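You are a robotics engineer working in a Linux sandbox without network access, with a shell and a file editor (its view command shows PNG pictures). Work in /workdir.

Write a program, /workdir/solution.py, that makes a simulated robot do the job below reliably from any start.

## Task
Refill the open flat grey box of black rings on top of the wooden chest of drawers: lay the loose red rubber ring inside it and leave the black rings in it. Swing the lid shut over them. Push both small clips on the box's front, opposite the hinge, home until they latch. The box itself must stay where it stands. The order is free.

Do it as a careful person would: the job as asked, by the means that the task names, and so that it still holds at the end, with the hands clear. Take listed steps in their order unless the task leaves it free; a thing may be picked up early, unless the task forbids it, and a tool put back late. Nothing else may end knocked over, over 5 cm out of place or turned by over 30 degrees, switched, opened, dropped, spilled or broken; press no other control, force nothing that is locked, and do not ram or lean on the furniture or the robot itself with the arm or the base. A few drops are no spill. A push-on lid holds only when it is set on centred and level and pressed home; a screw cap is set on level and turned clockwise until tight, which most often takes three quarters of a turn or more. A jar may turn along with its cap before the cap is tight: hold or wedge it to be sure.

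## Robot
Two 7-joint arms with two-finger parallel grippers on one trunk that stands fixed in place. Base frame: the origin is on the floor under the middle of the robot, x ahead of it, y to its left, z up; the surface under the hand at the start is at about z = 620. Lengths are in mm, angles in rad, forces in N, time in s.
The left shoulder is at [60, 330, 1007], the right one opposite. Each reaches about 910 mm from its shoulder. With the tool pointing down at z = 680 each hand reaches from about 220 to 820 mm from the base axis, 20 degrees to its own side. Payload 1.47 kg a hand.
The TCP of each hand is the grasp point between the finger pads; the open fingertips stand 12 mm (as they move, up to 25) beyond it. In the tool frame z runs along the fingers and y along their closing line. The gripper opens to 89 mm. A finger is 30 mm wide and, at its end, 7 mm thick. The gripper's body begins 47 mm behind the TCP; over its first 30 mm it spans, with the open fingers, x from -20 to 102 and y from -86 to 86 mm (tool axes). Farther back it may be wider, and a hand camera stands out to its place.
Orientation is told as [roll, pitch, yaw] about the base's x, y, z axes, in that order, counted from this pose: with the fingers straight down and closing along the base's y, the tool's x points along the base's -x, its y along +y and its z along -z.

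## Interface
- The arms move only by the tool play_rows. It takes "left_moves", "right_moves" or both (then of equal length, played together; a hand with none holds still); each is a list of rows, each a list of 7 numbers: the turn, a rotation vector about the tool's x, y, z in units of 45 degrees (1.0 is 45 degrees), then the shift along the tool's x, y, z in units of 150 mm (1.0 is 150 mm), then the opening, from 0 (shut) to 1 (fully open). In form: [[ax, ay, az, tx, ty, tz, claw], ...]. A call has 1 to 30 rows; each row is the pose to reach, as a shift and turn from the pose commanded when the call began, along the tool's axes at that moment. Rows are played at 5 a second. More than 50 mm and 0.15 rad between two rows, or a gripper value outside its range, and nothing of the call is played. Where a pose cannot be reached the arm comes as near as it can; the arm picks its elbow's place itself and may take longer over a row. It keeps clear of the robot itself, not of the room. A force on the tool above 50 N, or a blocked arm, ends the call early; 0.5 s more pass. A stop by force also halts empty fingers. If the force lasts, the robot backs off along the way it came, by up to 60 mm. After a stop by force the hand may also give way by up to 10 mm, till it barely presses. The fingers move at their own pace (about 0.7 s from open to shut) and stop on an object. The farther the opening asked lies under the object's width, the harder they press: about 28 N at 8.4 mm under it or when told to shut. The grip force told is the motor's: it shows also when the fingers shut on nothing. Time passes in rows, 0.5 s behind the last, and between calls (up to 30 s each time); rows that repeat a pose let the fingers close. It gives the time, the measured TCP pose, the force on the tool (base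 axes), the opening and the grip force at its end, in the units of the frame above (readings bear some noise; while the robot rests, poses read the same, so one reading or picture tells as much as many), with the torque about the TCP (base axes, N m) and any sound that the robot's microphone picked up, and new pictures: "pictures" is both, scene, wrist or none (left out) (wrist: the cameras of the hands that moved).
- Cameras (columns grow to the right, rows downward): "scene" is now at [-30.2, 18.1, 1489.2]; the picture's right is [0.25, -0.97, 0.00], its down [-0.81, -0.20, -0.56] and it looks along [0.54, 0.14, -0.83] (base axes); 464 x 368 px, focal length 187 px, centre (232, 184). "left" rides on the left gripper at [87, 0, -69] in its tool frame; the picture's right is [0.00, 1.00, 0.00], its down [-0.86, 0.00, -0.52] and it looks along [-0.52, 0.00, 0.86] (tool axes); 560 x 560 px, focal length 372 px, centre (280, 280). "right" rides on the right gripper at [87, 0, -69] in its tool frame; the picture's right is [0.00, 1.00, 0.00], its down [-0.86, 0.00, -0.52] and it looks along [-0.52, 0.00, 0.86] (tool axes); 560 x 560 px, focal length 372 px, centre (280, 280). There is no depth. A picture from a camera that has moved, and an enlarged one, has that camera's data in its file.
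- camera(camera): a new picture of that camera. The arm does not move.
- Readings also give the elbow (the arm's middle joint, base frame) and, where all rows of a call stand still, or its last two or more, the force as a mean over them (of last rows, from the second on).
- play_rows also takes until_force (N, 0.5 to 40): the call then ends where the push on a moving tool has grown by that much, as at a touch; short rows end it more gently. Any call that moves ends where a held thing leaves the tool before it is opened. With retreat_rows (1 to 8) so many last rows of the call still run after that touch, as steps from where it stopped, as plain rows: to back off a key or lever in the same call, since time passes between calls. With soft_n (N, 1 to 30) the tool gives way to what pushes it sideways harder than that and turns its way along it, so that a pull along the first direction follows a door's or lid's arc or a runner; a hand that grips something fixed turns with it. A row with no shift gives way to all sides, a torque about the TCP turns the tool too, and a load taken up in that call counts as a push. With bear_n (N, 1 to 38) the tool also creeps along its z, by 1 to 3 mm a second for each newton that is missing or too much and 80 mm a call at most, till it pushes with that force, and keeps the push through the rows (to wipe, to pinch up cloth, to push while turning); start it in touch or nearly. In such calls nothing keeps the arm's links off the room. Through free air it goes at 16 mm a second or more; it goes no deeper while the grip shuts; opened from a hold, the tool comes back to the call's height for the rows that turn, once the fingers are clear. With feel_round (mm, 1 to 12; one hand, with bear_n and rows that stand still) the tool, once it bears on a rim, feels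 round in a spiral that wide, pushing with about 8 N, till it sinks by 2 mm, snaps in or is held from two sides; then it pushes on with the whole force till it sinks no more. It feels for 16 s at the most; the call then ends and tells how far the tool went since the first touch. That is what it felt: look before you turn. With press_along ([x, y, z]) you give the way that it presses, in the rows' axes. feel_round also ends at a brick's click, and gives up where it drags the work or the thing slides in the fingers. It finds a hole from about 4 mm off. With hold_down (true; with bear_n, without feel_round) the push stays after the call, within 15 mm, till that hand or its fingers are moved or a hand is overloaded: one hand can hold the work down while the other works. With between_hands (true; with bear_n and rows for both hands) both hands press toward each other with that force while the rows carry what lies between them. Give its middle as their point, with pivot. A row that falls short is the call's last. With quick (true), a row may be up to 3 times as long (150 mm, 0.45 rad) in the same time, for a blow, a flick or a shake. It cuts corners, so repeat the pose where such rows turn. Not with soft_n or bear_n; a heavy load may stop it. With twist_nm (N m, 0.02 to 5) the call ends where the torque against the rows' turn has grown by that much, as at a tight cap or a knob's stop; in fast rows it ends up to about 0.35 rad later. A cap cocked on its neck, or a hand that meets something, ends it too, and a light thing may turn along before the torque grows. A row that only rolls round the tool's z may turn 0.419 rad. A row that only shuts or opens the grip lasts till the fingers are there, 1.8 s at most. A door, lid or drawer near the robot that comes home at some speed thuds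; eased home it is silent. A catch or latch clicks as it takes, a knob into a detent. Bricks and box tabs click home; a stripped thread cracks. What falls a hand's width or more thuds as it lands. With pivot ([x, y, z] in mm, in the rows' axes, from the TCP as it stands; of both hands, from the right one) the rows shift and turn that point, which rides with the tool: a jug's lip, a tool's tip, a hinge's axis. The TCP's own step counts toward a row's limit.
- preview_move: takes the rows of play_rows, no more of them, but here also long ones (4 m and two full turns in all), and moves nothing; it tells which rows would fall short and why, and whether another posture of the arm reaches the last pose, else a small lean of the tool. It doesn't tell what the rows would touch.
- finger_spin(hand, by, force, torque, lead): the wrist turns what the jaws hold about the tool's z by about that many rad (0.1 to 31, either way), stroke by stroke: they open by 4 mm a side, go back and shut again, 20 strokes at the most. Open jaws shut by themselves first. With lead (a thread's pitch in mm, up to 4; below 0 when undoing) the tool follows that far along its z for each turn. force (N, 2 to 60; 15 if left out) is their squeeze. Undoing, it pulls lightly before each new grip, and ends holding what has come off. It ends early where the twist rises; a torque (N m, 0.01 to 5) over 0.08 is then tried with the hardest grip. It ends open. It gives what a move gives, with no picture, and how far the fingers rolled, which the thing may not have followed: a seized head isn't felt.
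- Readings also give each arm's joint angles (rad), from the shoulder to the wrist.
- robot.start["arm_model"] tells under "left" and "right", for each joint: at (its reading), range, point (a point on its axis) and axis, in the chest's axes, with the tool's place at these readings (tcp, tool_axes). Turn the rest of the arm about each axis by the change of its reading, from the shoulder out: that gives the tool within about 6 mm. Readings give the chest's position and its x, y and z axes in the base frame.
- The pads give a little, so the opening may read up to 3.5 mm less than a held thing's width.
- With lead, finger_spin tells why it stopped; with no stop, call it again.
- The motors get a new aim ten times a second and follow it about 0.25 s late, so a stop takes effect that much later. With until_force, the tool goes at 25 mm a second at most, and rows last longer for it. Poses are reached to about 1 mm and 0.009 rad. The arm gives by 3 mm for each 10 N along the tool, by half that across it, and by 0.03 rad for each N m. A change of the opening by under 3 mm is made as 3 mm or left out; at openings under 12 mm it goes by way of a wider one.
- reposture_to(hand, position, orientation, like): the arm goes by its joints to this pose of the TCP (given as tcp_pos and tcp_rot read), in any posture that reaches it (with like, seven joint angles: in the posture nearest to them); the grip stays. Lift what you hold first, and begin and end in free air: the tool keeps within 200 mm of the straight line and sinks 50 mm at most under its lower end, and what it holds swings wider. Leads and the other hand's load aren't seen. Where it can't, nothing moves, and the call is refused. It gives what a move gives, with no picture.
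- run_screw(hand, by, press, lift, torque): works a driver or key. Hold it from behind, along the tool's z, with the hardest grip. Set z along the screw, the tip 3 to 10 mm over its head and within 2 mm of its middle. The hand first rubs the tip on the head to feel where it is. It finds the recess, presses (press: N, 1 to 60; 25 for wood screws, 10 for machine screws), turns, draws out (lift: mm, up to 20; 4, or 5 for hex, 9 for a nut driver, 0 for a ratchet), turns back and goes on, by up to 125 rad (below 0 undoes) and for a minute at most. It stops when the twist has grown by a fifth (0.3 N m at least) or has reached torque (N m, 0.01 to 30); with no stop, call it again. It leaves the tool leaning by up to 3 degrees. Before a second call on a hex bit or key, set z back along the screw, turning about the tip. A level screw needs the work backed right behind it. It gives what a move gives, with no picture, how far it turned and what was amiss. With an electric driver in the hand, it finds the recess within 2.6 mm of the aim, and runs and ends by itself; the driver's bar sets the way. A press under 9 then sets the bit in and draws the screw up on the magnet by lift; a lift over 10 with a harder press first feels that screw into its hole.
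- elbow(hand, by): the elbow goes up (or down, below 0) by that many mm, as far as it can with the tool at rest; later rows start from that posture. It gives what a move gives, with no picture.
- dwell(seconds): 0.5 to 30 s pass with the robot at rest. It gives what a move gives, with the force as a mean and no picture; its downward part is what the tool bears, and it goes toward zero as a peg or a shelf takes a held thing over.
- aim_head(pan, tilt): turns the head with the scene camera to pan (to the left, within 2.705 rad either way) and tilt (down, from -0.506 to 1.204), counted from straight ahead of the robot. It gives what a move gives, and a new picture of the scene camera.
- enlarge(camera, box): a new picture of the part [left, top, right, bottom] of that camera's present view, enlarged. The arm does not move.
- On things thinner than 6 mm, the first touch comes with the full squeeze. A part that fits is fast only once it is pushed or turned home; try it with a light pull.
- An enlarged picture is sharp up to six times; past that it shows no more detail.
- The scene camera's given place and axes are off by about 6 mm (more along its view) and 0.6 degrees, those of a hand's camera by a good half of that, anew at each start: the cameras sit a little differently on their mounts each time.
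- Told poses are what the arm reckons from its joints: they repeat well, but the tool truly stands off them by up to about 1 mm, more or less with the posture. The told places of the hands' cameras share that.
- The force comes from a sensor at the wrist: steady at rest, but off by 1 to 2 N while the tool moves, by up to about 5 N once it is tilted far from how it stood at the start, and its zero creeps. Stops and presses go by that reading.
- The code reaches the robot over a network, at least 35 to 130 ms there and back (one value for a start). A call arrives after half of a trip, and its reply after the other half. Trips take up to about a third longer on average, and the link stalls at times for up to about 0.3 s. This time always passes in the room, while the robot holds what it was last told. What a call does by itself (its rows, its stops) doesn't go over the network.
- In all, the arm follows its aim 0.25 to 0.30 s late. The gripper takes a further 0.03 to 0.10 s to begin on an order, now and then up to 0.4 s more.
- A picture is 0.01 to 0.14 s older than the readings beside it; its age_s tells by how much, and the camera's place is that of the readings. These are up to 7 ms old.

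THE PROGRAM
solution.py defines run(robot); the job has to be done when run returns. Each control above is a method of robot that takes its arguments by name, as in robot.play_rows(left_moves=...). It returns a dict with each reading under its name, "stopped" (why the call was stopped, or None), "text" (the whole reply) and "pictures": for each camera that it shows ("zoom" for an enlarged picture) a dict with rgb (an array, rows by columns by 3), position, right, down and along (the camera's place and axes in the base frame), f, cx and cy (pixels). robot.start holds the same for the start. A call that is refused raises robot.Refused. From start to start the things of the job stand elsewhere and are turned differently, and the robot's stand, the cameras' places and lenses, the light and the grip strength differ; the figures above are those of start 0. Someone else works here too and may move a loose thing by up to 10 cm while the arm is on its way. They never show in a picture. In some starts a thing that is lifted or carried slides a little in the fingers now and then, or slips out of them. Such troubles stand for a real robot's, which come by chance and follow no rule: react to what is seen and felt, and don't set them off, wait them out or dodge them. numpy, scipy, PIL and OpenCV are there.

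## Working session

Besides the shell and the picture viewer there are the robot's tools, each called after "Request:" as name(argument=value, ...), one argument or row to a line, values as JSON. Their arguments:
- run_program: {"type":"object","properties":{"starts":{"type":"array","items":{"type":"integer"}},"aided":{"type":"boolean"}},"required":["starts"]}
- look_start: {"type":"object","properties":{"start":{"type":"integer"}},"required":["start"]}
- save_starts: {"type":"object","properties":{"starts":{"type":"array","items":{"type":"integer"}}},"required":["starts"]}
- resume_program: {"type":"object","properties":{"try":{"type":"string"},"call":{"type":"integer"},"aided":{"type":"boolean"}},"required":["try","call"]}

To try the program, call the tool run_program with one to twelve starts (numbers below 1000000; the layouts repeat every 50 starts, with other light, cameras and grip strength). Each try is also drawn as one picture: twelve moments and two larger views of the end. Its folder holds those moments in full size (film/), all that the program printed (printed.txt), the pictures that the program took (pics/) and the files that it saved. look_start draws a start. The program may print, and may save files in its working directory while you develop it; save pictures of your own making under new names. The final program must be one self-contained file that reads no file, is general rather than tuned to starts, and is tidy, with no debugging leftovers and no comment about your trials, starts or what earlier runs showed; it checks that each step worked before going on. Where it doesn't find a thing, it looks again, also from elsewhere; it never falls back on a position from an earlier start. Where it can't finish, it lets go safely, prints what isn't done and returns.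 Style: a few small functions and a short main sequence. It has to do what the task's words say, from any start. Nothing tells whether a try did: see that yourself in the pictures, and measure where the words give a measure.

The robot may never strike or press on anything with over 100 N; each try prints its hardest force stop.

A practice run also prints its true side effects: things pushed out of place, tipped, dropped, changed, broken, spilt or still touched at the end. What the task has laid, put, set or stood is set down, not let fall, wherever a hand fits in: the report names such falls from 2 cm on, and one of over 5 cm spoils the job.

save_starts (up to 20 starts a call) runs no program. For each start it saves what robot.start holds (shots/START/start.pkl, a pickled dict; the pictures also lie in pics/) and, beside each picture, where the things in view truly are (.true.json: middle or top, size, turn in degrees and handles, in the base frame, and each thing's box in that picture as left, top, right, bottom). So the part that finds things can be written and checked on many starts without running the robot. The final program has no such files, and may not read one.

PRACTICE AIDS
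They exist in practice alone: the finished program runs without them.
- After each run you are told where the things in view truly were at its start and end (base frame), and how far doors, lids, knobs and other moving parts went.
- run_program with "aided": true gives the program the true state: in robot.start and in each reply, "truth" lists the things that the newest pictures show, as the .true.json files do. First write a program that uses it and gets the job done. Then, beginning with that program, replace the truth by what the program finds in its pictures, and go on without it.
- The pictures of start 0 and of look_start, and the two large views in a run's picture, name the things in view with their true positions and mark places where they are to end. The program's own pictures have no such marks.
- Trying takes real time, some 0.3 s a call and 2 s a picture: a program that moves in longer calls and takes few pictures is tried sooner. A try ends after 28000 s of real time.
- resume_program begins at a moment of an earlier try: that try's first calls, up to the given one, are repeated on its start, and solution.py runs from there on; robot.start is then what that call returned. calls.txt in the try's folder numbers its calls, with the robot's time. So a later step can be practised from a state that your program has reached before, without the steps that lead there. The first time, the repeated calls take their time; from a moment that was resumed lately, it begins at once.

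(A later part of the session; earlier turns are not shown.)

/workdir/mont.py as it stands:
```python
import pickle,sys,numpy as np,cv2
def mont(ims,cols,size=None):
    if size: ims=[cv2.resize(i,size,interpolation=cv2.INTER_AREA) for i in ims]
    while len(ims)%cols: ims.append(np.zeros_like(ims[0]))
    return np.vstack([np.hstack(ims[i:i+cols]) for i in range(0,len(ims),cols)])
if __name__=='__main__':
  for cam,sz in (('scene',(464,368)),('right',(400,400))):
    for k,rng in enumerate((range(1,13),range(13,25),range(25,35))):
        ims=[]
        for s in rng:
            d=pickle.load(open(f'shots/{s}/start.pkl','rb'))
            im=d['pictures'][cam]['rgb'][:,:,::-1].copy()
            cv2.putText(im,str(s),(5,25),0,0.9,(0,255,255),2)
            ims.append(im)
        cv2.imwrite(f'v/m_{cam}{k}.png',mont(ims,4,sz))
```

View /workdir/v/m_scene0.png

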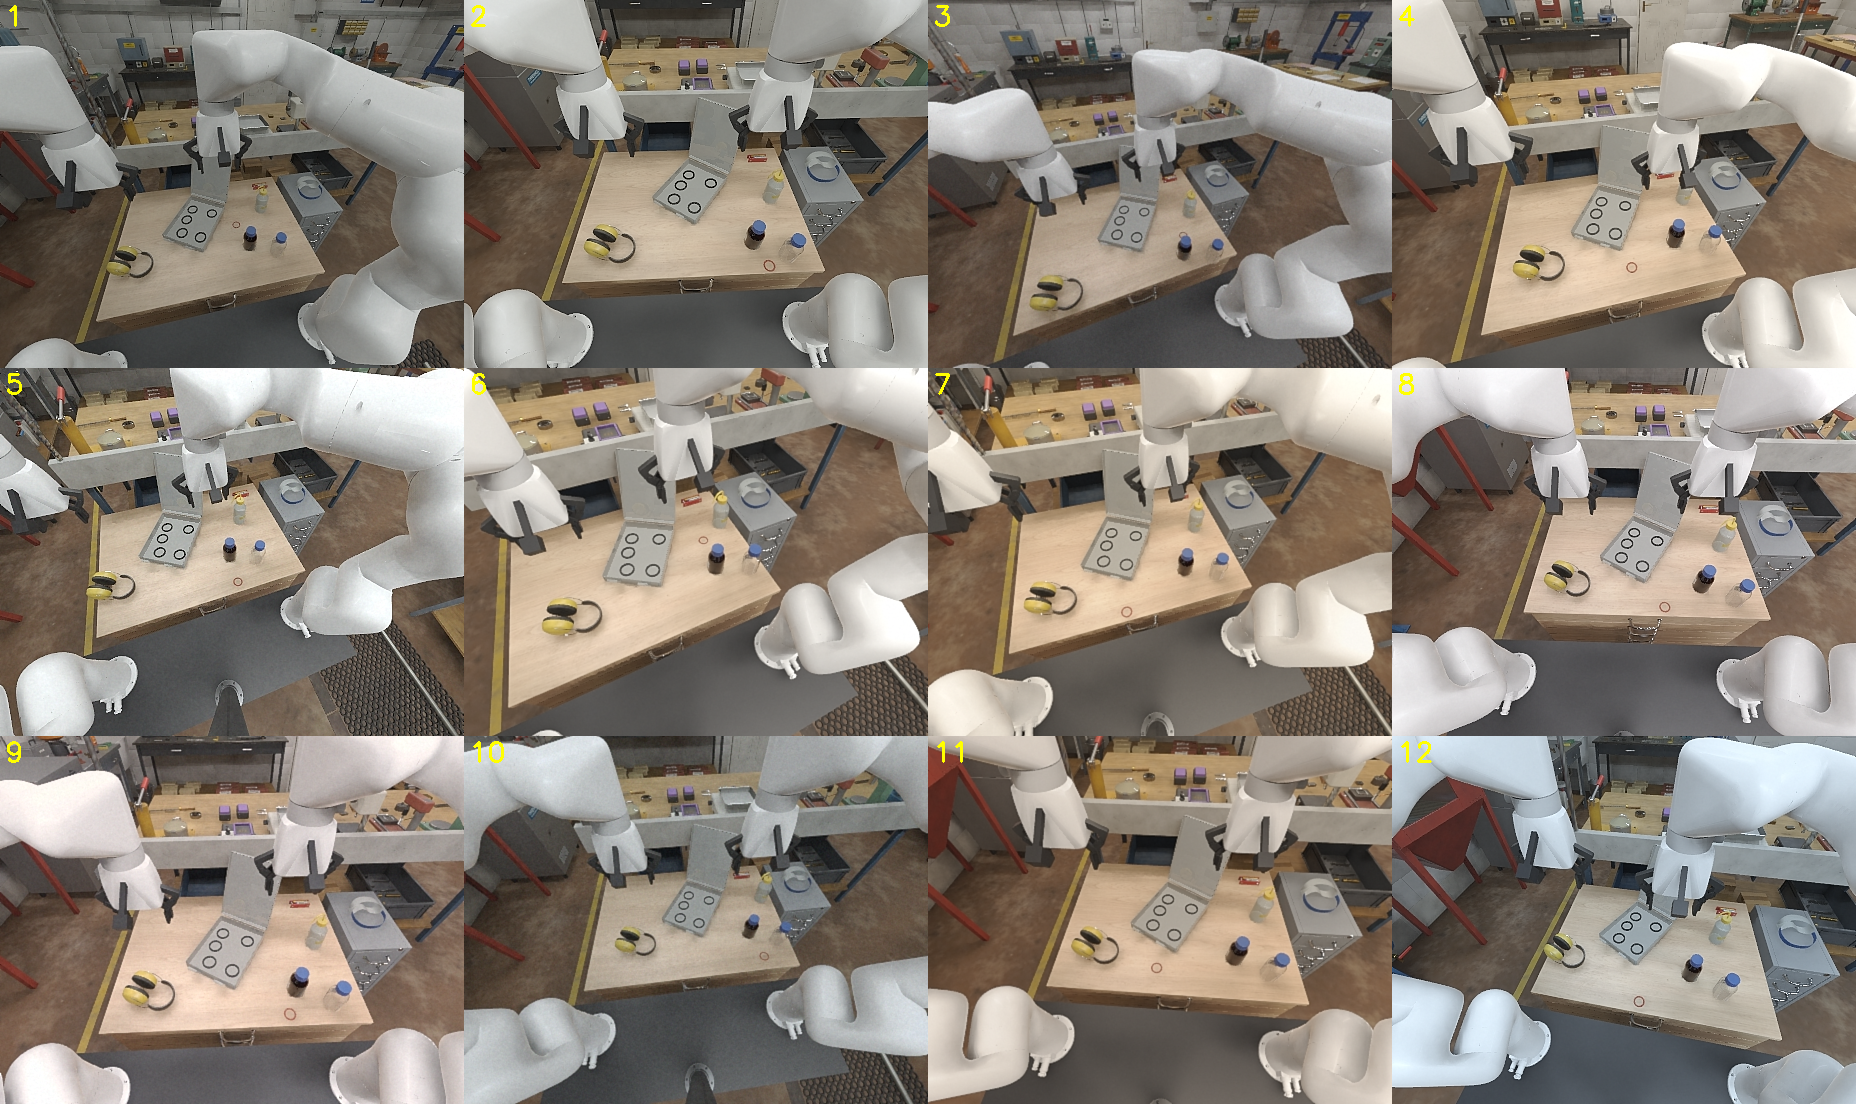

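View /workdir/v/m_right0.png

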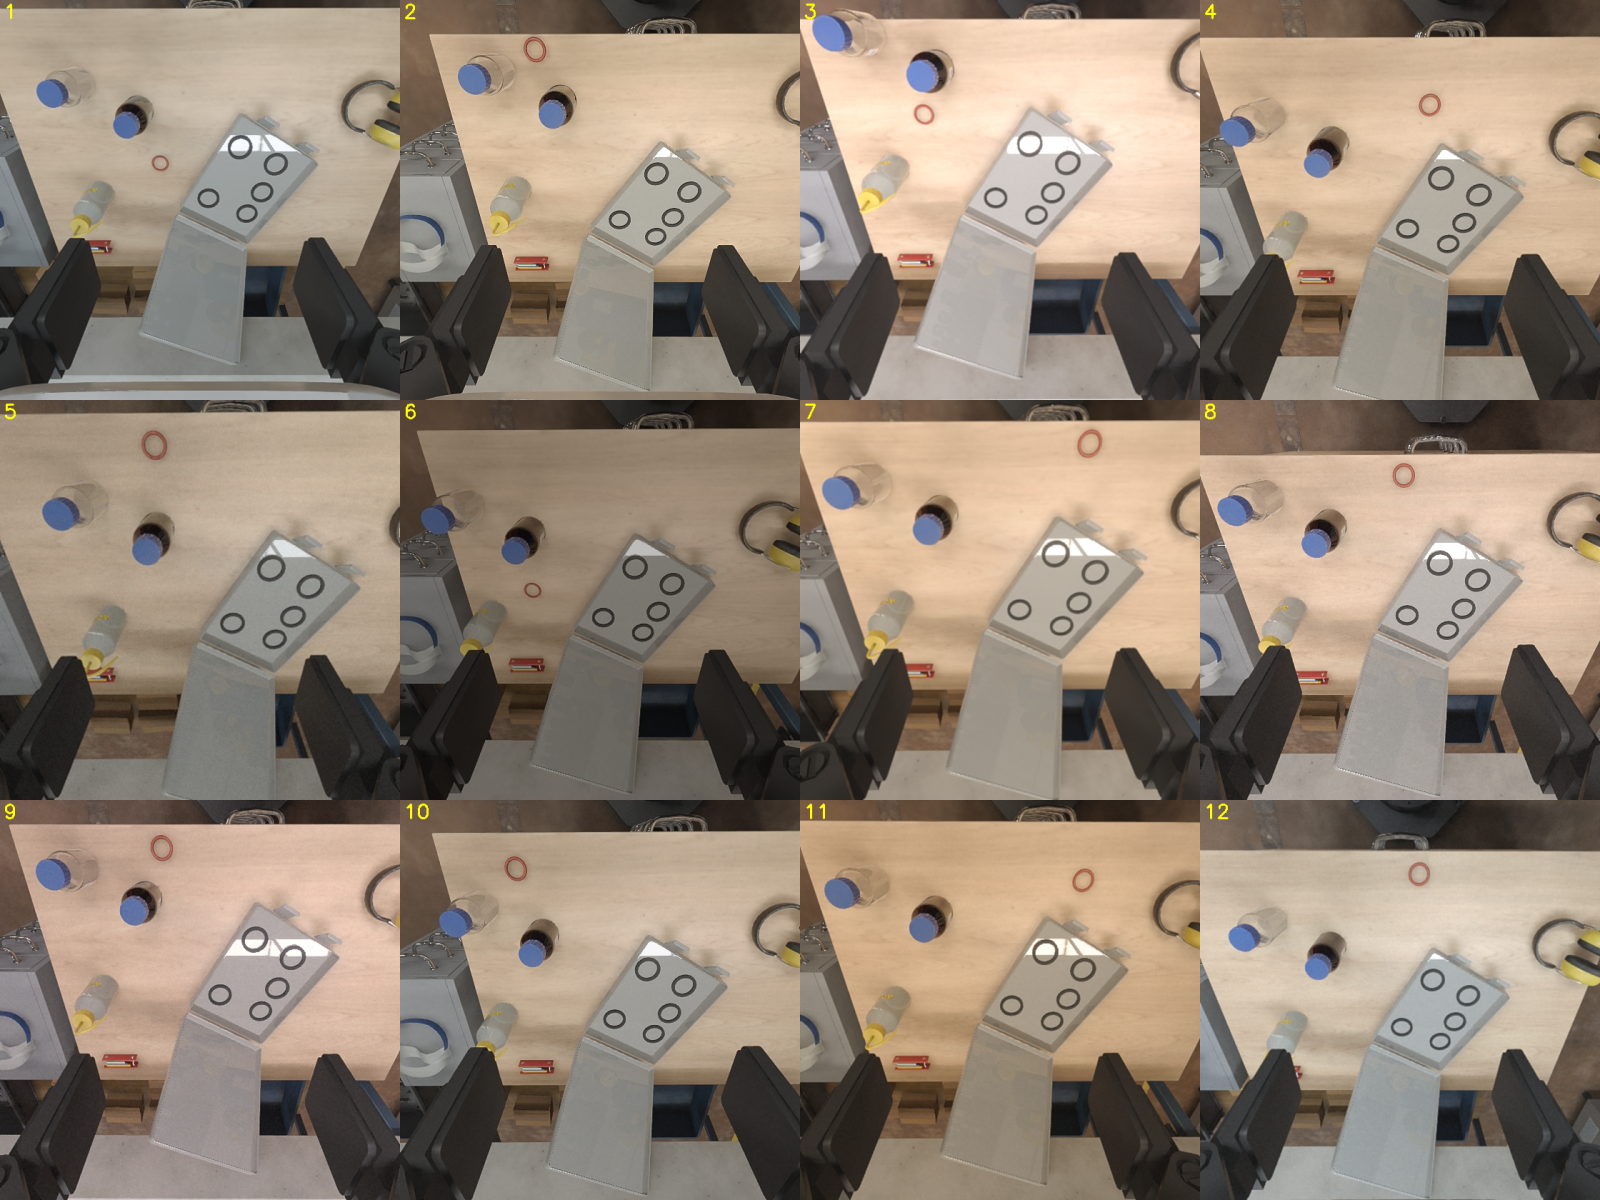

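View /workdir/v/m_right1.png

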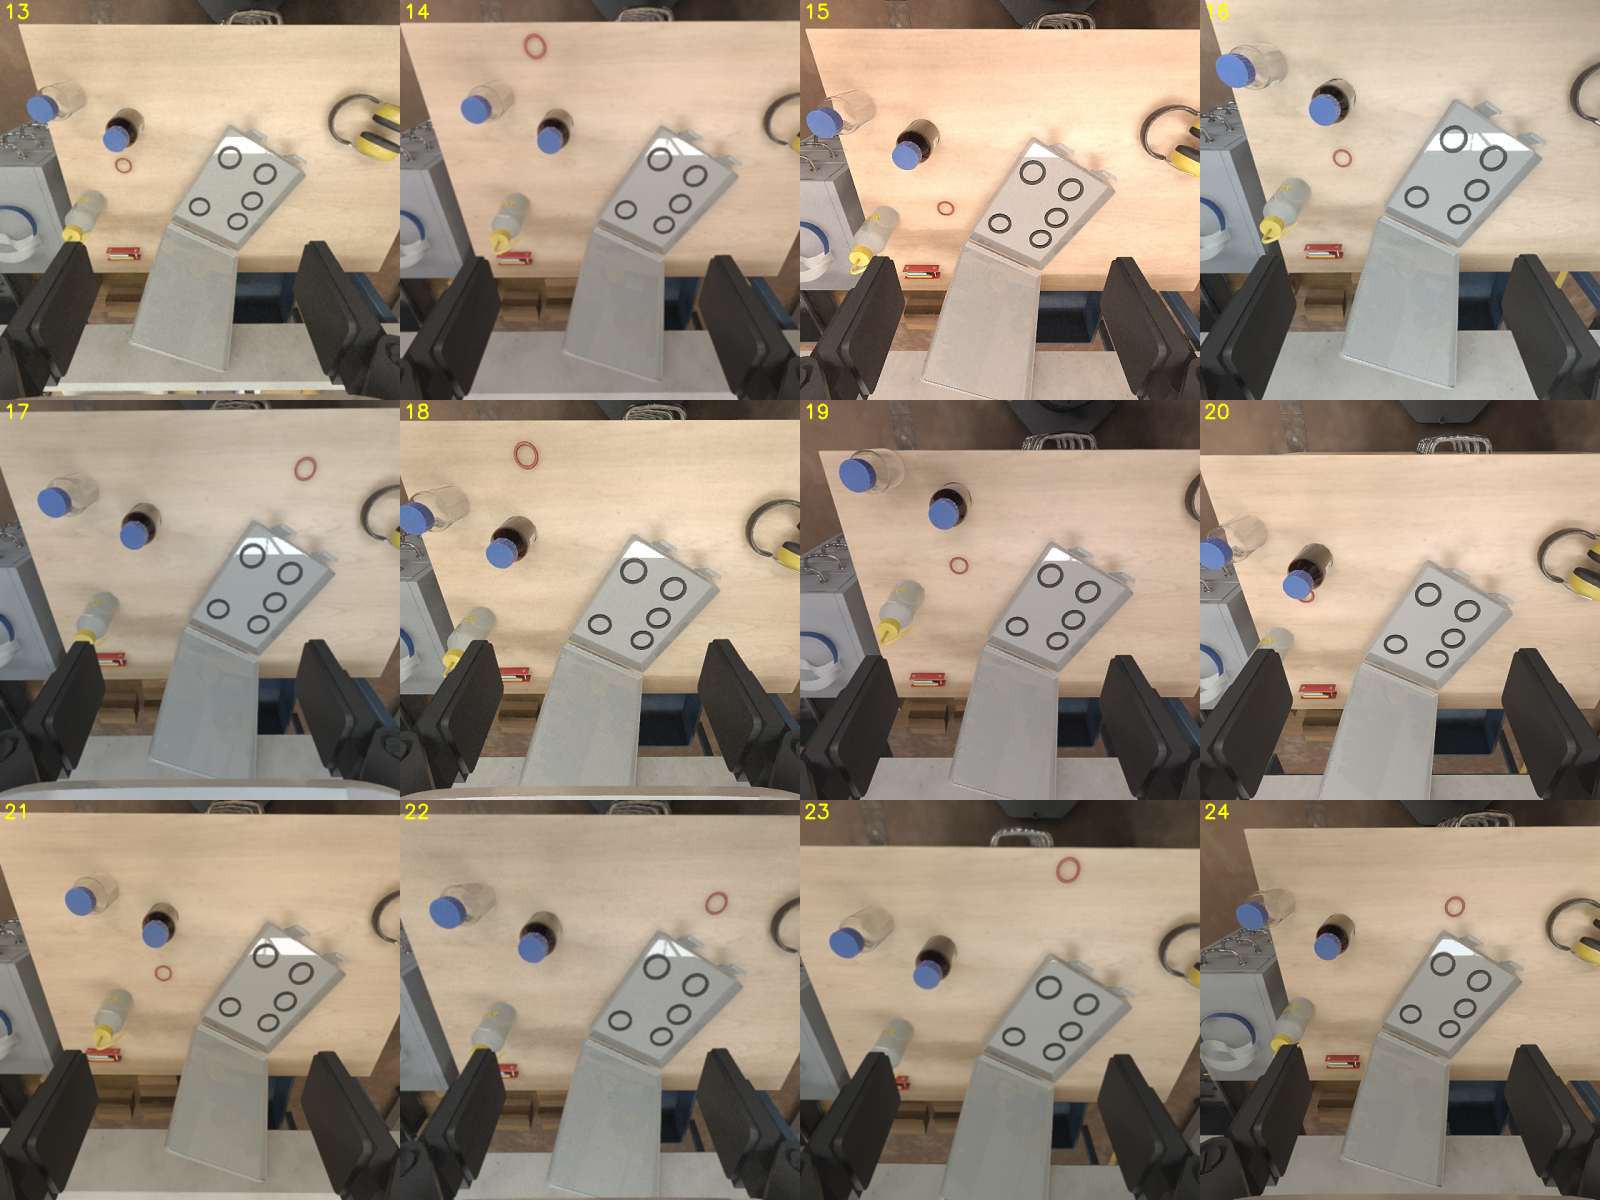

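View /workdir/v/m_right2.png

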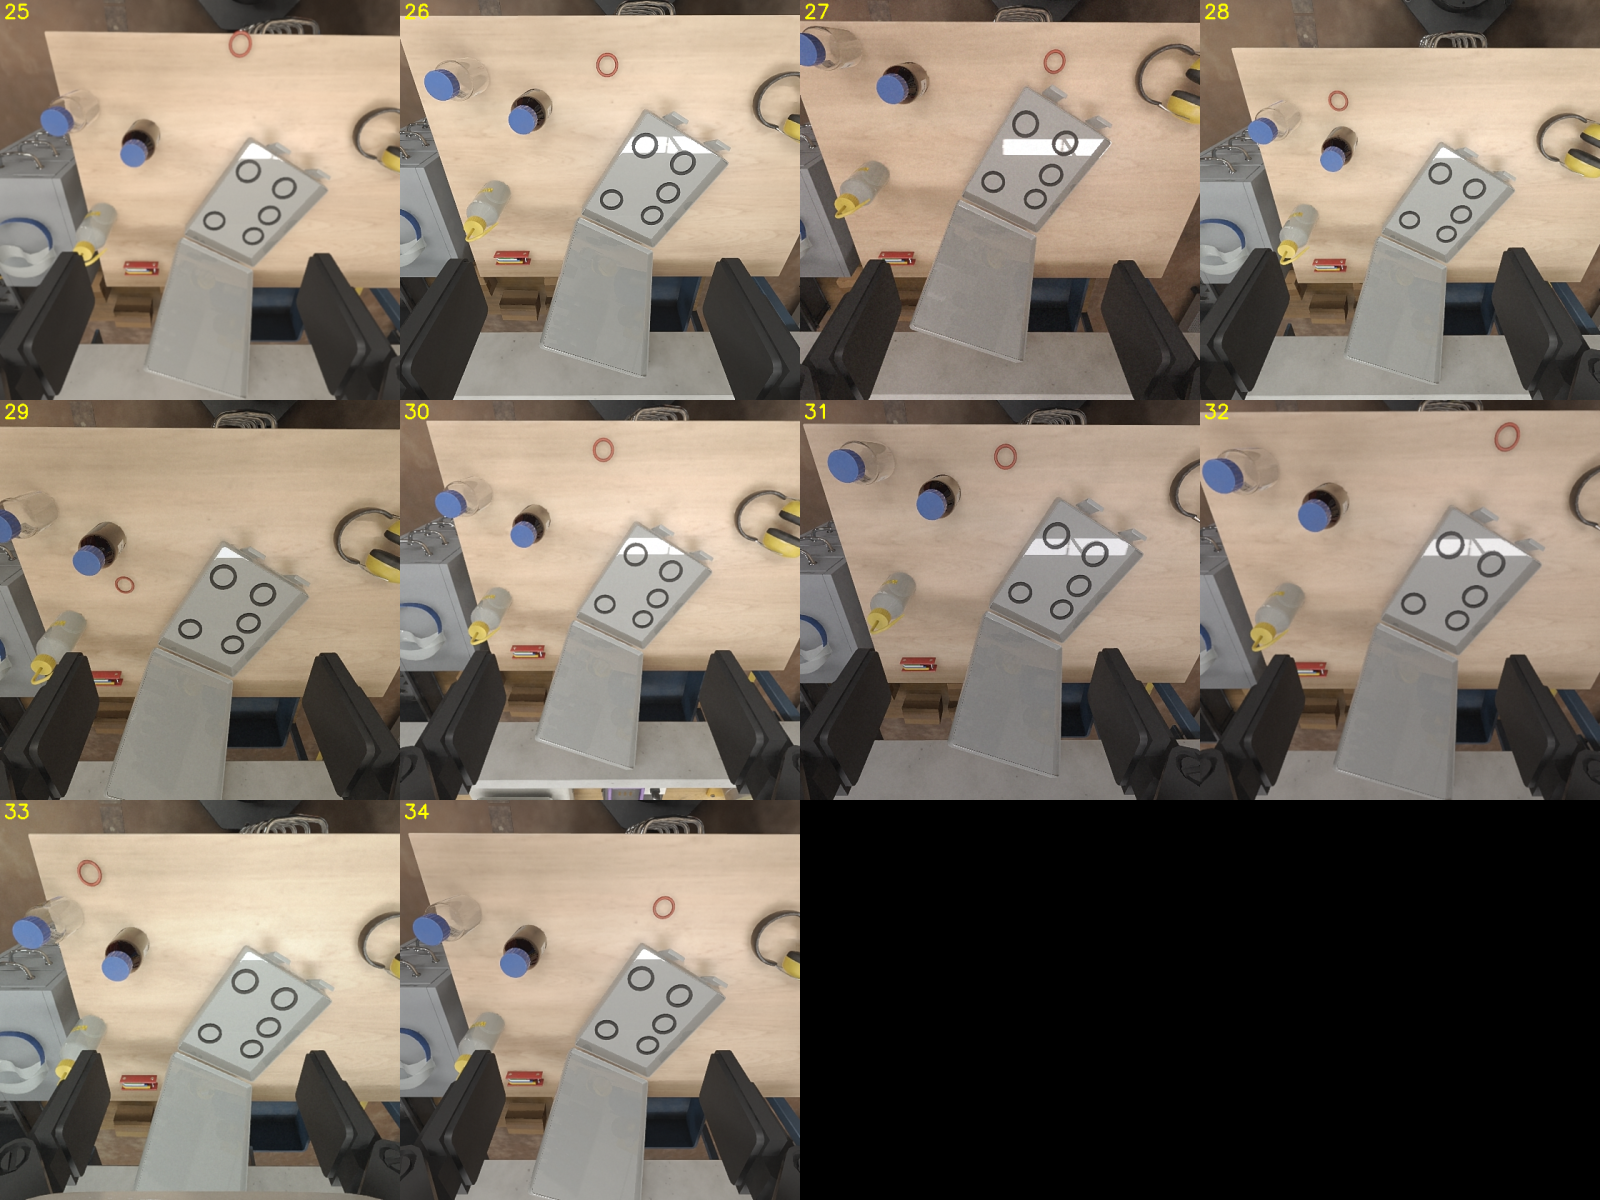

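```bash
cd /workdir; cat > lib0.py <<'E'
import numpy as np, cv2
from scipy.spatial.transform import Rotation as Rot
DOWN=np.diag([-1.,1,-1]); Z=np.array([0,0,1.])
def unit(v): v=np.asarray(v,float); return v/np.linalg.norm(v)
def rot(axis,a): return Rot.from_rotvec(unit(axis)*a).as_matrix()
def tool(z,x):
    z=unit(z); x=np.asarray(x,float); x=unit(x-z*(x@z)); return np.column_stack([x,np.cross(z,x),z])
def tip(w):
    y=35.465-(89-w)/2
    return 12+np.sqrt(55**2-y*y)-42.04
class Arm:
    def __init__(s,robot,hand):
        s.r=robot; s.h=hand; s.read(robot.start); s.w=s.width
    def read(s,rep):
        s.rep=rep
        s.p=np.array(rep[s.h+'_tcp_pos']); s.R=Rot.from_euler('xyz',rep[s.h+'_tcp_rot']).as_matrix()@DOWN
        s.width=rep[s.h+'_gripper_width']; s.F=np.array(rep[s.h+'_contact_force'])
    def steps(s,way,step=45,turn=.14):
        out=[];p,R=s.p,s.R
        for q,Q in way:
            rv=Rot.from_matrix(R.T@Q).as_rotvec()
            n=int(max(1,np.ceil(np.linalg.norm(q-p)/step),np.ceil(np.linalg.norm(rv)/turn)))
            out+=[(p+(q-p)*k/n,R@Rot.from_rotvec(rv*k/n).as_matrix()) for k in range(1,n+1)]
            p,R=q,Q
        return out
    def rows(s,poses):
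        return [[*map(float,Rot.from_matrix(s.R.T@Q).as_rotvec()/(np.pi/4)),*map(float,s.R.T@(q-s.p)/150),float(np.clip(s.w/89,0,1))] for q,Q in poses]
    def path(s,way,w=None,step=45,turn=.14,hold=0,tag='',**kw):
        if w is not None: s.w=w
        poses=s.steps(way,step,turn); poses+=[poses[-1]]*hold
        goal=poses[-1]
        while poses:
            rep=s.r.play_rows(**{s.h+'_moves':s.rows(poses[:30])},**kw); poses=poses[30:]
            s.read(rep)
            extra=[l for l in rep['text'].split('\n') if not l.startswith(('left_','right_','chest','head','time_s'))]
            print(tag,s.h,'t',rep['time_s'],'p',s.p,'err',np.round(s.p-goal[0],1),round(Rot.from_matrix(s.R.T@goal[1]).magnitude(),3),'F',s.F,'T',rep[s.h+'_torque'],'w',s.width,rep[s.h+'_grasp_force'],'q',rep[s.h+'_joint angles'],'stop',rep['stopped'],extra)
            if rep['stopped']: break
        return rep
    def go(s,p=None,R=None,**kw):
        return s.path([(s.p if p is None else np.asarray(p,float),s.R if R is None else R)],**kw)
def things(rep): return {t['name']:t for t in rep['truth']}
class Box:
    def __init__(s,T):
        s.c=np.array(T['seal box']['centre']); s.c[2]=620
        a=np.radians(T['seal box']['yaw']+90)
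        s.u=np.array([np.cos(a),np.sin(a),0]); s.v=np.cross(Z,s.u); s.yaw=a
    def at(s,u,v,z): return s.c+u*s.u+v*s.v+z*Z
    def d(s,u,v,z): return u*s.u+v*s.v+z*Z
def view(cam,target,up):
    a=unit(target-cam); dn=unit(-(up-a*(up@a))); rt=np.cross(dn,a)
    C=np.column_stack([rt,dn,a]); Ct=np.column_stack([[0,1,0],unit([-.856,0,-.517]),unit([-.517,0,.856])])
    R=C@Ct.T
    return cam-R@np.array([87,0,-69.]),R
E
cat > e1.py <<'E'
def run(robot):
    print(type(robot.start['truth']))
    T=things(robot.start); B=Box(T)
    L=Arm(robot,'left'); R=Arm(robot,'right')
    D=rot(Z,B.yaw)@DOWN
    rep=R.go(B.at(-60,-20,260),D,pictures='both'); print(rep['text'])
    R.go(B.at(-170,0,110),D,pictures='both')
    robot.enlarge(camera='right',box=[60,120,260,320])
    robot.enlarge(camera='right',box=[300,120,500,320])
    R.go(B.at(-170,0,300),D)
    Rs=tool(B.d(0,1,-1),B.d(0,-1,-1))
    R.go(B.at(0,-230,330),Rs)
    R.go(B.at(150,-210,260),Rs,pictures='both')
    R.go(B.at(0,-230,330),Rs)
    R.go([400,-250,1100],DOWN)
    Ls=tool(B.d(0,-1,-.8),B.d(0,1,-1))
    L.go(B.at(-170,200,330),Ls)
    L.go(B.at(-170,150,130),Ls,pictures='both')
    robot.enlarge(camera='left',box=[180,180,380,380])
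    Ls=tool(B.d(0,-1,-.8),B.d(0,1,-1))
    L.go(B.at(100,200,260),Ls,pictures='both')
    print(robot.preview_move(left_moves=[[0,0,0,0,0,5,1]]))
E
cat lib0.py e1.py > solution.py
```

```text
(no output)
```

Request:
run_program(
  starts=[7],
  aided=true,
)

```text
start 7: the program ran to its end; ended at 21 s after 14 calls; force stops 0; side effects: none; picture: runs/003_start7/film.png
truly, at the start (base frame, mm): silicone seal middle [286.0, 22.0, 623.0], turned -102.0 degrees; seal box middle [610.0, 0.0, 640.0], turned -120.0 degrees; seal box lid middle [812.0, -116.0, 803.0], turned to 110.0 degrees (shut 0.0, open 110.0); seal box left clip middle [490.0, 139.0, 664.0], turned to 30.0 degrees (shut 0.0, open 80.0); seal box right clip middle [430.0, 35.0, 664.0], turned to 30.0 degrees (shut 0.0, open 80.0); cap middle [410.0, -270.0, 749.0], turned 140.0 degrees
truly, at the end (base frame, mm): silicone seal middle [286.0, 22.0, 623.0], turned -102.0 degrees; seal box middle [610.0, 0.0, 640.0], turned -120.0 degrees; seal box lid middle [812.0, -116.0, 803.0], turned to 110.0 degrees (shut 0.0, open 110.0); seal box left clip middle [490.0, 139.0, 664.0], turned to 30.0 degrees (shut 0.0, open 80.0); seal box right clip middle [430.0, 35.0, 664.0], turned to 30.0 degrees (shut 0.0, open 80.0); cap middle [410.0, -270.0, 749.0], turned 140.0 degrees; cap middle [350.0, -400.0, 749.0], turned 90.0 degrees; ear defenders middle [410.0, 300.0, 661.0], turned 160.0 degrees; reagent bottle middle [410.0, -270.0, 688.0], turned 140.0 degrees
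truly, parts that move: seal box lid turns from 0 (shut) to 110 (open) degrees: 110 at the start, 110 to 110 on the way, 110 at the end; seal box left clip turns from 0 (shut) to 80 (open) degrees: 30 at the start, 30 to 30 on the way, 30 at the end; seal box right clip turns from 0 (shut) to 80 (open) degrees: 30 at the start, 30 to 30 on the way, 30 at the end; top sheet stock chest drawer slides from 0 (shut) to 613 (open) mm: 0 at the start, 0 to 0 on the way, 0 at the end; second sheet stock chest drawer slides from 0 (shut) to 613 (open) mm: 0 at the start, 0 to 0 on the way, 0 at the end; third sheet stock chest drawer slides from 0 (shut) to 613 (open) mm: 0 at the start, 0 to 0 on the way, 0 at the end
e arm can: row 1 (row 1: joint 2, 7 at its end (1 is at the shoulder); short by 44.0 mm and 0.14 rad)', "left joints allow a turn about the tool's z of: [0.0, -6.283]"]
 left t 20.4 p [ 465.8  234.6 1049.3] err [-330.8  111.4  169.3] 0.935 F [-0.1  0.5  0.3] T [-0.03, -0.02, 0.04] w 88.9 0.1 q [2.337, -2.018, -0.555, 2.012, -1.246, 2.136, -3.063] stop None ['left hand out of reach, approached as far as the arm can: row 1 (row 1: joint 2, 7 at its end (1 is at the shoulder); short by 42.0 mm and 0.105 rad)', "left joints allow a turn about the tool's z of: [0.0, -6.283]"]
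{'stopped': None, 'text': 'left hand would fall short: row 1 (row 1: joint 2, 7 at its end (1 is at the shoulder); short by 740.0 mm and 0.0 rad; another posture of the arm reaches the last pose)', 'left hand would fall short': 'row 1 (row 1: joint 2, 7 at its end (1 is at the shoulder); short by 740.0 mm and 0.0 rad; another posture of the arm reaches the last pose)', 'truth': [{'name': 'silicone seal', 'centre': [286.0, 22.0, 623.0], 'size': [47.0, 44.0, 6.0], 'yaw': -102.0, 'tilt': 0, 'foot_top_z': [620.0, 626.0]}, {'name': 'seal box', 'centre': [610.0, 0.0, 640.0], 'size': [240.0, 310.0, 40.0], 'yaw': -120.0, 'tilt': 0, 'foot_top_z': [620.0, 660.0]}, {'name': 'seal box lid', 'centre': [812.0, -116.0, 803.0], 'handles': [[853.0, -140.0, 953.0]], 'moves': 'turns', 'axis': [0.5, 0.87, 0.0], 'pivot': [748.0, -79.0, 660.0], 'now': 110.0, 'shut_open': [0.0, 110.0]}, {'name': 'seal box left clip', 'centre': [490.0, 139.0, 664.0], 'handles': [[484.0, 142.0, 674.0]], 'moves': 'turns', 'axis': [-0.5, -0.87, 0.0], 'pivot': [501.0, 132.0, 642.0], 'now': 30.0, 'shut_open': [0.0, 80.0]}, {'name': 'seal box right clip', 'centre': [430.0, 35.0, 664.0], 'handles': [[424.0, 38.0, 674.0]], 'moves': 'turns', 'axis': [-0.5, -0.87, 0.0], 'pivot': [441.0, 28.0, 642.0], 'now': 30.0, 'shut_open': [0.0, 80.0]}, {'name': 'cap', 'centre': [410.0, -270.0, 749.0], 'size': [47.0, 47.0, 26.0], 'yaw': 140.0, 'tilt': 0, 'foot_top_z': [736.0, 762.0]}, {'name': 'cap', 'centre': [350.0, -400.0, 749.0], 'size': [47.0, 47.0, 26.0], 'yaw': 90.0, 'tilt': 0, 'foot_top_z': [736.0, 762.0]}, {'name': 'ear defenders', 'centre': [410.0, 300.0, 661.0], 'size': [126.0, 191.0, 82.0], 'yaw': 160.0, 'tilt': 0, 'foot_top_z': [620.0, 702.0], 'handles': [[379.0, 216.0, 637.0]]}, {'name': 'reagent bottle', 'centre': [410.0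, -270.0, 688.0], 'size': [70.0, 70.0, 136.0], 'yaw': 140.0, 'tilt': 0, 'foot_top_z': [620.0, 756.0]}], 'pictures': {}}
```

```bash
cd /workdir; ls runs/003_start7 runs/003_start7/*/; head -c 7000 runs/003_start7/printed.txt; cat runs/003_start7/calls.txt | cut -c1-200
```

```text
runs/003_start7:
calls.txt
film
film.png
pics
printed.txt
solution.py

runs/003_start7/film/:
00_0s.png
01_2s.png
02_2s.png
03_4s.png
04_10s.png
05_11s.png
06_11s.png
07_18s.png
08_20s.png
09_20s.png
10_20s.png
11_21s.png

runs/003_start7/pics/:
000_left.json
000_left.png
000_right.json
000_right.png
000_scene.json
000_scene.png
001_right.json
001_right.png
001_scene.json
001_scene.png
002_right.json
002_right.png
002_scene.json
002_scene.png
003_zoom.json
003_zoom.png
004_zoom.json
004_zoom.png
008_right.json
008_right.png
008_scene.json
008_scene.png
013_left.json
013_left.png
013_scene.json
013_scene.png
014_zoom.json
014_zoom.png
015_left.json
015_left.png
015_scene.json
015_scene.png
<class 'list'>
 right t 2.3 p [547.1  12.4 879.6] err [-0.9 -0.3 -0.4] 0.005 F [ 0.  -0.2 -0.2] T [0.03, 0.0, 0.01] w 88.9 0.1 q [0.97, 0.545, -0.445, 1.609, 0.258, 1.049, -2.162] stop None ["right joints allow a turn about the tool's z of: [5.585, -1.047]"]
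time_s: 2.3
left_tcp_pos: [332.7, 206.8, 1183.8]
left_tcp_rot: [0.002, -0.002, 0.001]
left_contact_force: [0.1, 0.6, -0.1]
left_torque: [-0.08, 0.01, 0.0]
left_gripper_width: 88.9
left_grasp_force: 0.0
left_joint angles: [0.967, -0.557, -0.328, 1.881, -0.178, 1.789, -2.494]
left_elbow: [10.0, 433.1, 1282.0]
right_tcp_pos: [547.1, 12.4, 879.6]
right_tcp_rot: [-0.003, 0.0, -0.527]
right_contact_force: [0.0, -0.2, -0.2]
right_torque: [0.03, 0.0, 0.01]
right_gripper_width: 88.9
right_grasp_force: 0.1
right_joint angles: [0.97, 0.545, -0.445, 1.609, 0.258, 1.049, -2.162]
right_elbow: [187.0, -184.0, 1233.0]
right joints allow a turn about the tool's z of: [5.585, -1.047]
chest position: [-0.0, 0.2, 1007.1]
chest axes: [[1.0, 0.0001, 0.0], [-0.0001, 1.0, -0.0001], [0.0, 0.0001, 1.0]]
head pan, tilt: [-0.283, 0.972]
 right t 3.9 p [463.8  85.1 731.1] err [1.  0.1 1.1] 0.006 F [0.1 0.3 0. ] T [-0.05, -0.02, 0.0] w 88.9 0.1 q [1.107, 0.735, -0.344, 1.763, 0.358, 0.702, -2.051] stop None ["right joints allow a turn about the tool's z of: [5.585, -1.745]"]
 right t 6.4 p [463.1  86.  918.2] err [ 0.3  1.  -1.8] 0.004 F [ 0.  -0.2  0. ] T [0.02, -0.01, 0.02] w 88.9 0.1 q [1.161, 0.44, -0.433, 1.644, 0.201, 1.103, -1.941] stop None ["right joints allow a turn about the tool's z of: [5.411, -1.222]"]
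 right t 9.6 p [ 494.4 -181.   947.4] err [-0.6 18.2 -2.6] 0.107 F [ 0.5  0.1 -0.3] T [0.04, 0.04, 0.07] w 88.9 0.1 q [1.642, -1.553, -1.354, 2.503, -1.4, 0.937, -3.06] stop None ['right hand out of reach, approached as far as the arm can: row 13 (row 13: joint 7 at its end (1 is at the shoulder); short by 18.0 mm and 0.105 rad)', "right joints allow a turn about the tool's z of: [6.283, 0.0]"]
 right t 11.5 p [ 502.2 -187.5  943.5] err [-132.7   69.4   63.5] 0.109 F [ 0.5  0.7 -1.1] T [0.04, 0.01, 0.02] w 88.9 0.0 q [1.726, -1.869, -1.285, 2.475, -1.555, 1.236, -3.06] stop None ['right hand out of reach, approached as far as the arm can: row 1 (row 1: joint 7 at its end (1 is at the shoulder); short by 32.0 mm and 0.017 rad)', "right joints allow a turn about the tool's z of: [6.109, 0.0]"]
 right t 12.2 p [ 501.7 -187.2  945.3] err [ 6.7 12.  -4.7] 0.107 F [ 0.5  0.3 -0.7] T [0.05, 0.02, 0.05] w 88.9 0.1 q [1.778, -2.019, -1.229, 2.477, -1.623, 1.381, -3.06] stop None ['right hand out of reach, approached as far as the arm can: row 1 (row 1: joint 2, 7 at its end (1 is at the shoulder); short by 15.0 mm and 0.105 rad)', "right joints allow a turn about the tool's z of: [6.109, 0.0]"]
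 right t 14.6 p [ 399.9 -249.5 1100. ] err [-0.1  0.5  0. ] 0.005 F [0.4 0.  0.1] T [-0.01, 0.04, 0.01] w 88.9 0.0 q [1.869, -1.096, -0.829, 1.997, -0.784, 1.936, -2.077] stop None ["right joints allow a turn about the tool's z of: [5.934, -1.396]"]
 left t 18.0 p [ 464.5  237.3 1050.2] err [-98.3 -20.9 100.2] 0.935 F [-0.4  0.  -0.2] T [-0.01, -0.05, 0.06] w 88.9 0.0 q [2.334, -2.018, -0.55, 2.014, -1.241, 2.142, -3.061] stop None ['left hand out of reach, approached as far as the arm can: row 10 (row 10: joint 2, 7 at its end (1 is at the shoulder); short by 16.0 mm and 0.105 rad)', "left joints allow a turn about the tool's z of: [0.0, -6.283]"]
 left t 19.5 p [ 465.   235.2 1049.2] err [-72.8  20.3 299.2] 0.934 F [-0.1  0.4  0.5] T [0.01, -0.02, 0.04] w 88.9 0.1 q [2.337, -2.019, -0.555, 2.016, -1.244, 2.138, -3.061] stop None ['left hand out of reach, approached as far as the arm can: row 1 (row 1: joint 2, 7 at its end (1 is at the shoulder); short by 44.0 mm and 0.14 rad)', "left joints allow a turn about the tool's z of: [0.0, -6.283]"]
 left t 20.4 p [ 465.8  234.6 1049.3] err [-330.8  111.4  169.3] 0.935 F [-0.1  0.5  0.3] T [-0.03, -0.02, 0.04] w 88.9 0.1 q [2.337, -2.018, -0.555, 2.012, -1.246, 2.136, -3.063] stop None ['left hand out of reach, approached as far as the arm can: row 1 (row 1: joint 2, 7 at its end (1 is at the shoulder); short by 42.0 mm and 0.105 rad)', "left joints allow a turn about the tool's z of: [0.0, -6.283]"]
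{'stopped': None, 'text': 'left hand would fall short: row 1 (row 1: joint 2, 7 at its end (1 is at the shoulder); short by 740.0 mm and 0.0 rad; another posture of the arm reaches the last pose)', 'left hand would fall short': 'row 1 (row 1: joint 2, 7 at its end (1 is at the shoulder); short by 740.0 mm and 0.0 rad; another posture of the arm reaches the last pose)', 'truth': [{'name': 'silicone seal', 'centre': [286.0, 22.0, 623.0], 'size': [47.0, 44.0, 6.0], 'yaw': -102.0, 'tilt': 0, 'foot_top_z': [620.0, 626.0]}, {'name': 'seal box', 'centre': [610.0, 0.0, 640.0], 'size': [240.0, 310.0, 40.0], 'yaw': -120.0, 'tilt': 0, 'foot_top_z': [620.0, 660.0]}, {'name': 'seal box lid', 'centre': [812.0, -116.0, 803.0], 'handles': [[853.0, -140.0, 953.0]], 'moves': 'turns', 'axis': [0.5, 0.87, 0.0], 'pivot': [748.0, -79.0, 660.0], 'now': 110.0, 'shut_open': [0.0, 110.0]}, {'name': 'seal box left clip', 'centre': [490.0, 139.0, 664.0], 'handles': [[484.0, 142.0, 674.0]], 'moves': 'turns', 'axis': [-0.5, -0.87, 0.0], 'pivot': [501.0, 132.0, 642.0], 'now': 30.0, 'shut_open': [0.0, 80.0]}, {'name': 'seal box right clip', 'centre': [430.0, 35.0, 664.0], 'handles': [[424.0, 38.0, 674.0]], 'moves': 'turns', 'axis': [-0.5, -0.87, 0.0], 'pivot': [441.0, 28.0, 642.0], 'now': 30.0, 'shut_open': [0.0, 80.0]}, {'name': 'cap', 'centre': [410.0, -270.0, 749.0], 'size': [47.0, 47.0, 26.0], 'yaw': 140.0, 'tilt': 0, 'foot_top_z': [736.0, 762.0]}, {'name': 'cap', 'centre': [350.0, -400.0, 749.0], 'size': [47.0, 47.0, 26.0], 'yaw': 90.0, 'tilt': 0, 'foot_top_z': [736.0, 762.0]}, {'name': 'ear defenders', 'centre': [410.0, 300.0, 661.0], 'size': [126.0, 191.0, 82.0], 'yaw': 160.0, 'tilt': 0, 'foot_top_z': [620.0, 702.0], 'handles': [[379.0, 216.0, 637.0]]}, {'name': 'reagent bottle', 'centre': [410.0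, -270.0, 688.0], 'size': [70.0, 70.0, 136.0], 'yaw': 140.0, 'tilt': 0, 'foot_top_z': [620.0, 756.0]}], 'pictures': {}}
1 2.3 s play_rows
2 3.9 s play_rows
3 4.0 s enlarge
4 4.0 s enlarge
5 6.4 s play_rows
6 9.6 s play_rows
7 11.5 s play_rows
8 12.2 s play_rows
9 14.6 s play_rows
10 18.0 s play_rows
11 19.5 s play_rows
12 19.6 s enlarge
13 20.4 s play_rows
14 20.5 s preview_move
```

View /workdir/runs/003_start7/film.png

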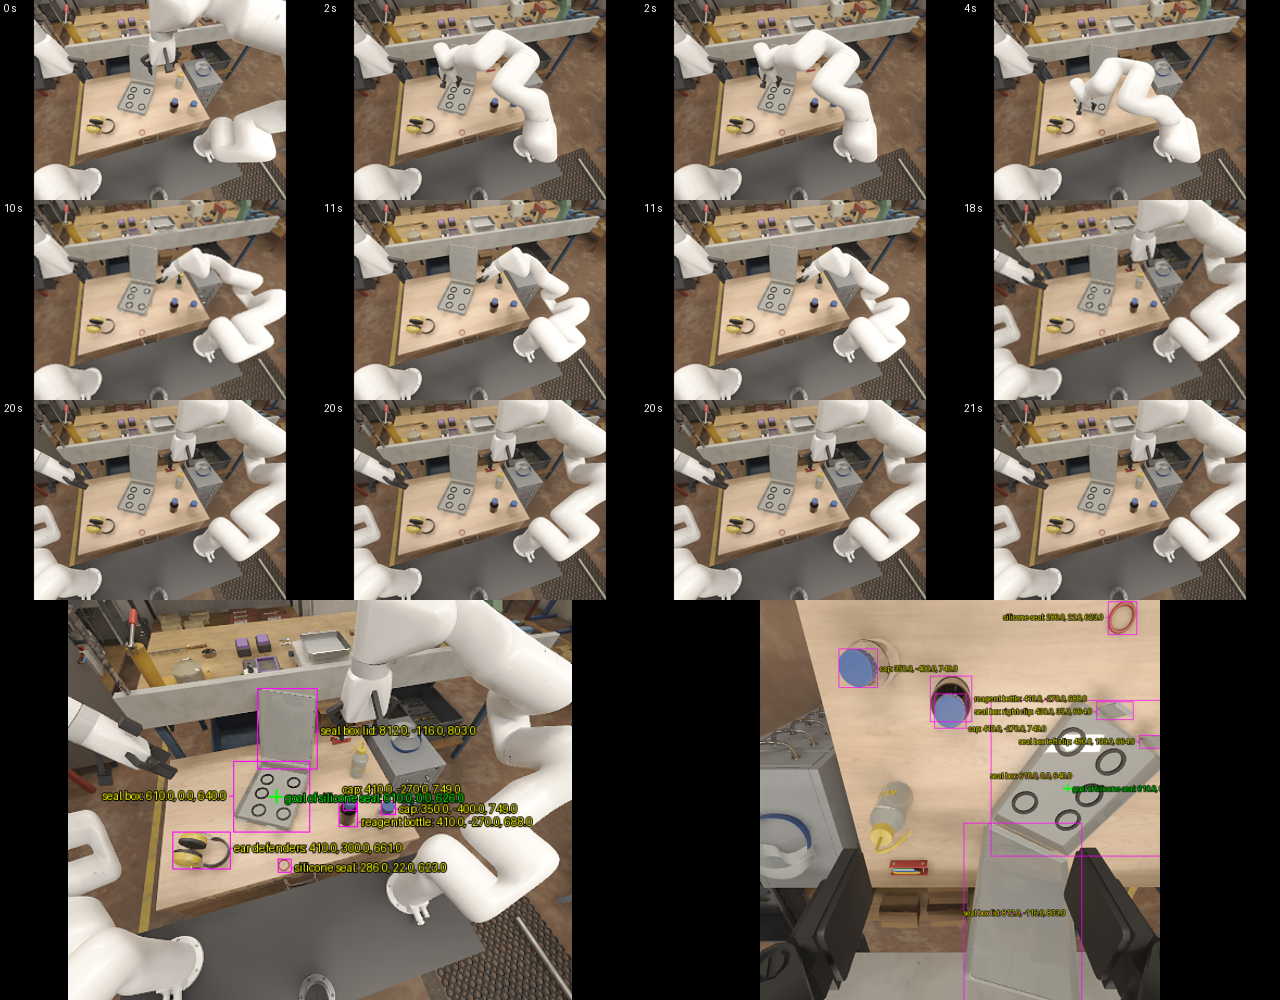

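```bash
cd /workdir; cat > mm.py <<'E'
import sys,cv2,numpy as np
from mont import mont
out,cols,sz=sys.argv[1],int(sys.argv[2]),int(sys.argv[3])
ims=[]
for f in sys.argv[4:]:
    i=cv2.imread(f); k=sz/max(i.shape[:2]); i=cv2.resize(i,None,fx=k,fy=k,interpolation=cv2.INTER_AREA if k<1 else cv2.INTER_CUBIC)
    c=np.zeros((sz,sz,3),np.uint8); c[:i.shape[0],:i.shape[1]]=i[:sz,:sz]
    p=f.split('/'); cv2.putText(c,(p[1][4:]+' ' if len(p)>2 else '')+p[-1][:-4],(3,14),0,.5,(0,255,255),1); ims.append(c)
cv2.imwrite(out,mont(ims,cols))
E
python3 mm.py v/a.png 3 560 runs/003_start7/pics/{001_right,002_right,003_zoom,004_zoom,008_right,013_left}.png
```

```text
(no output)
```

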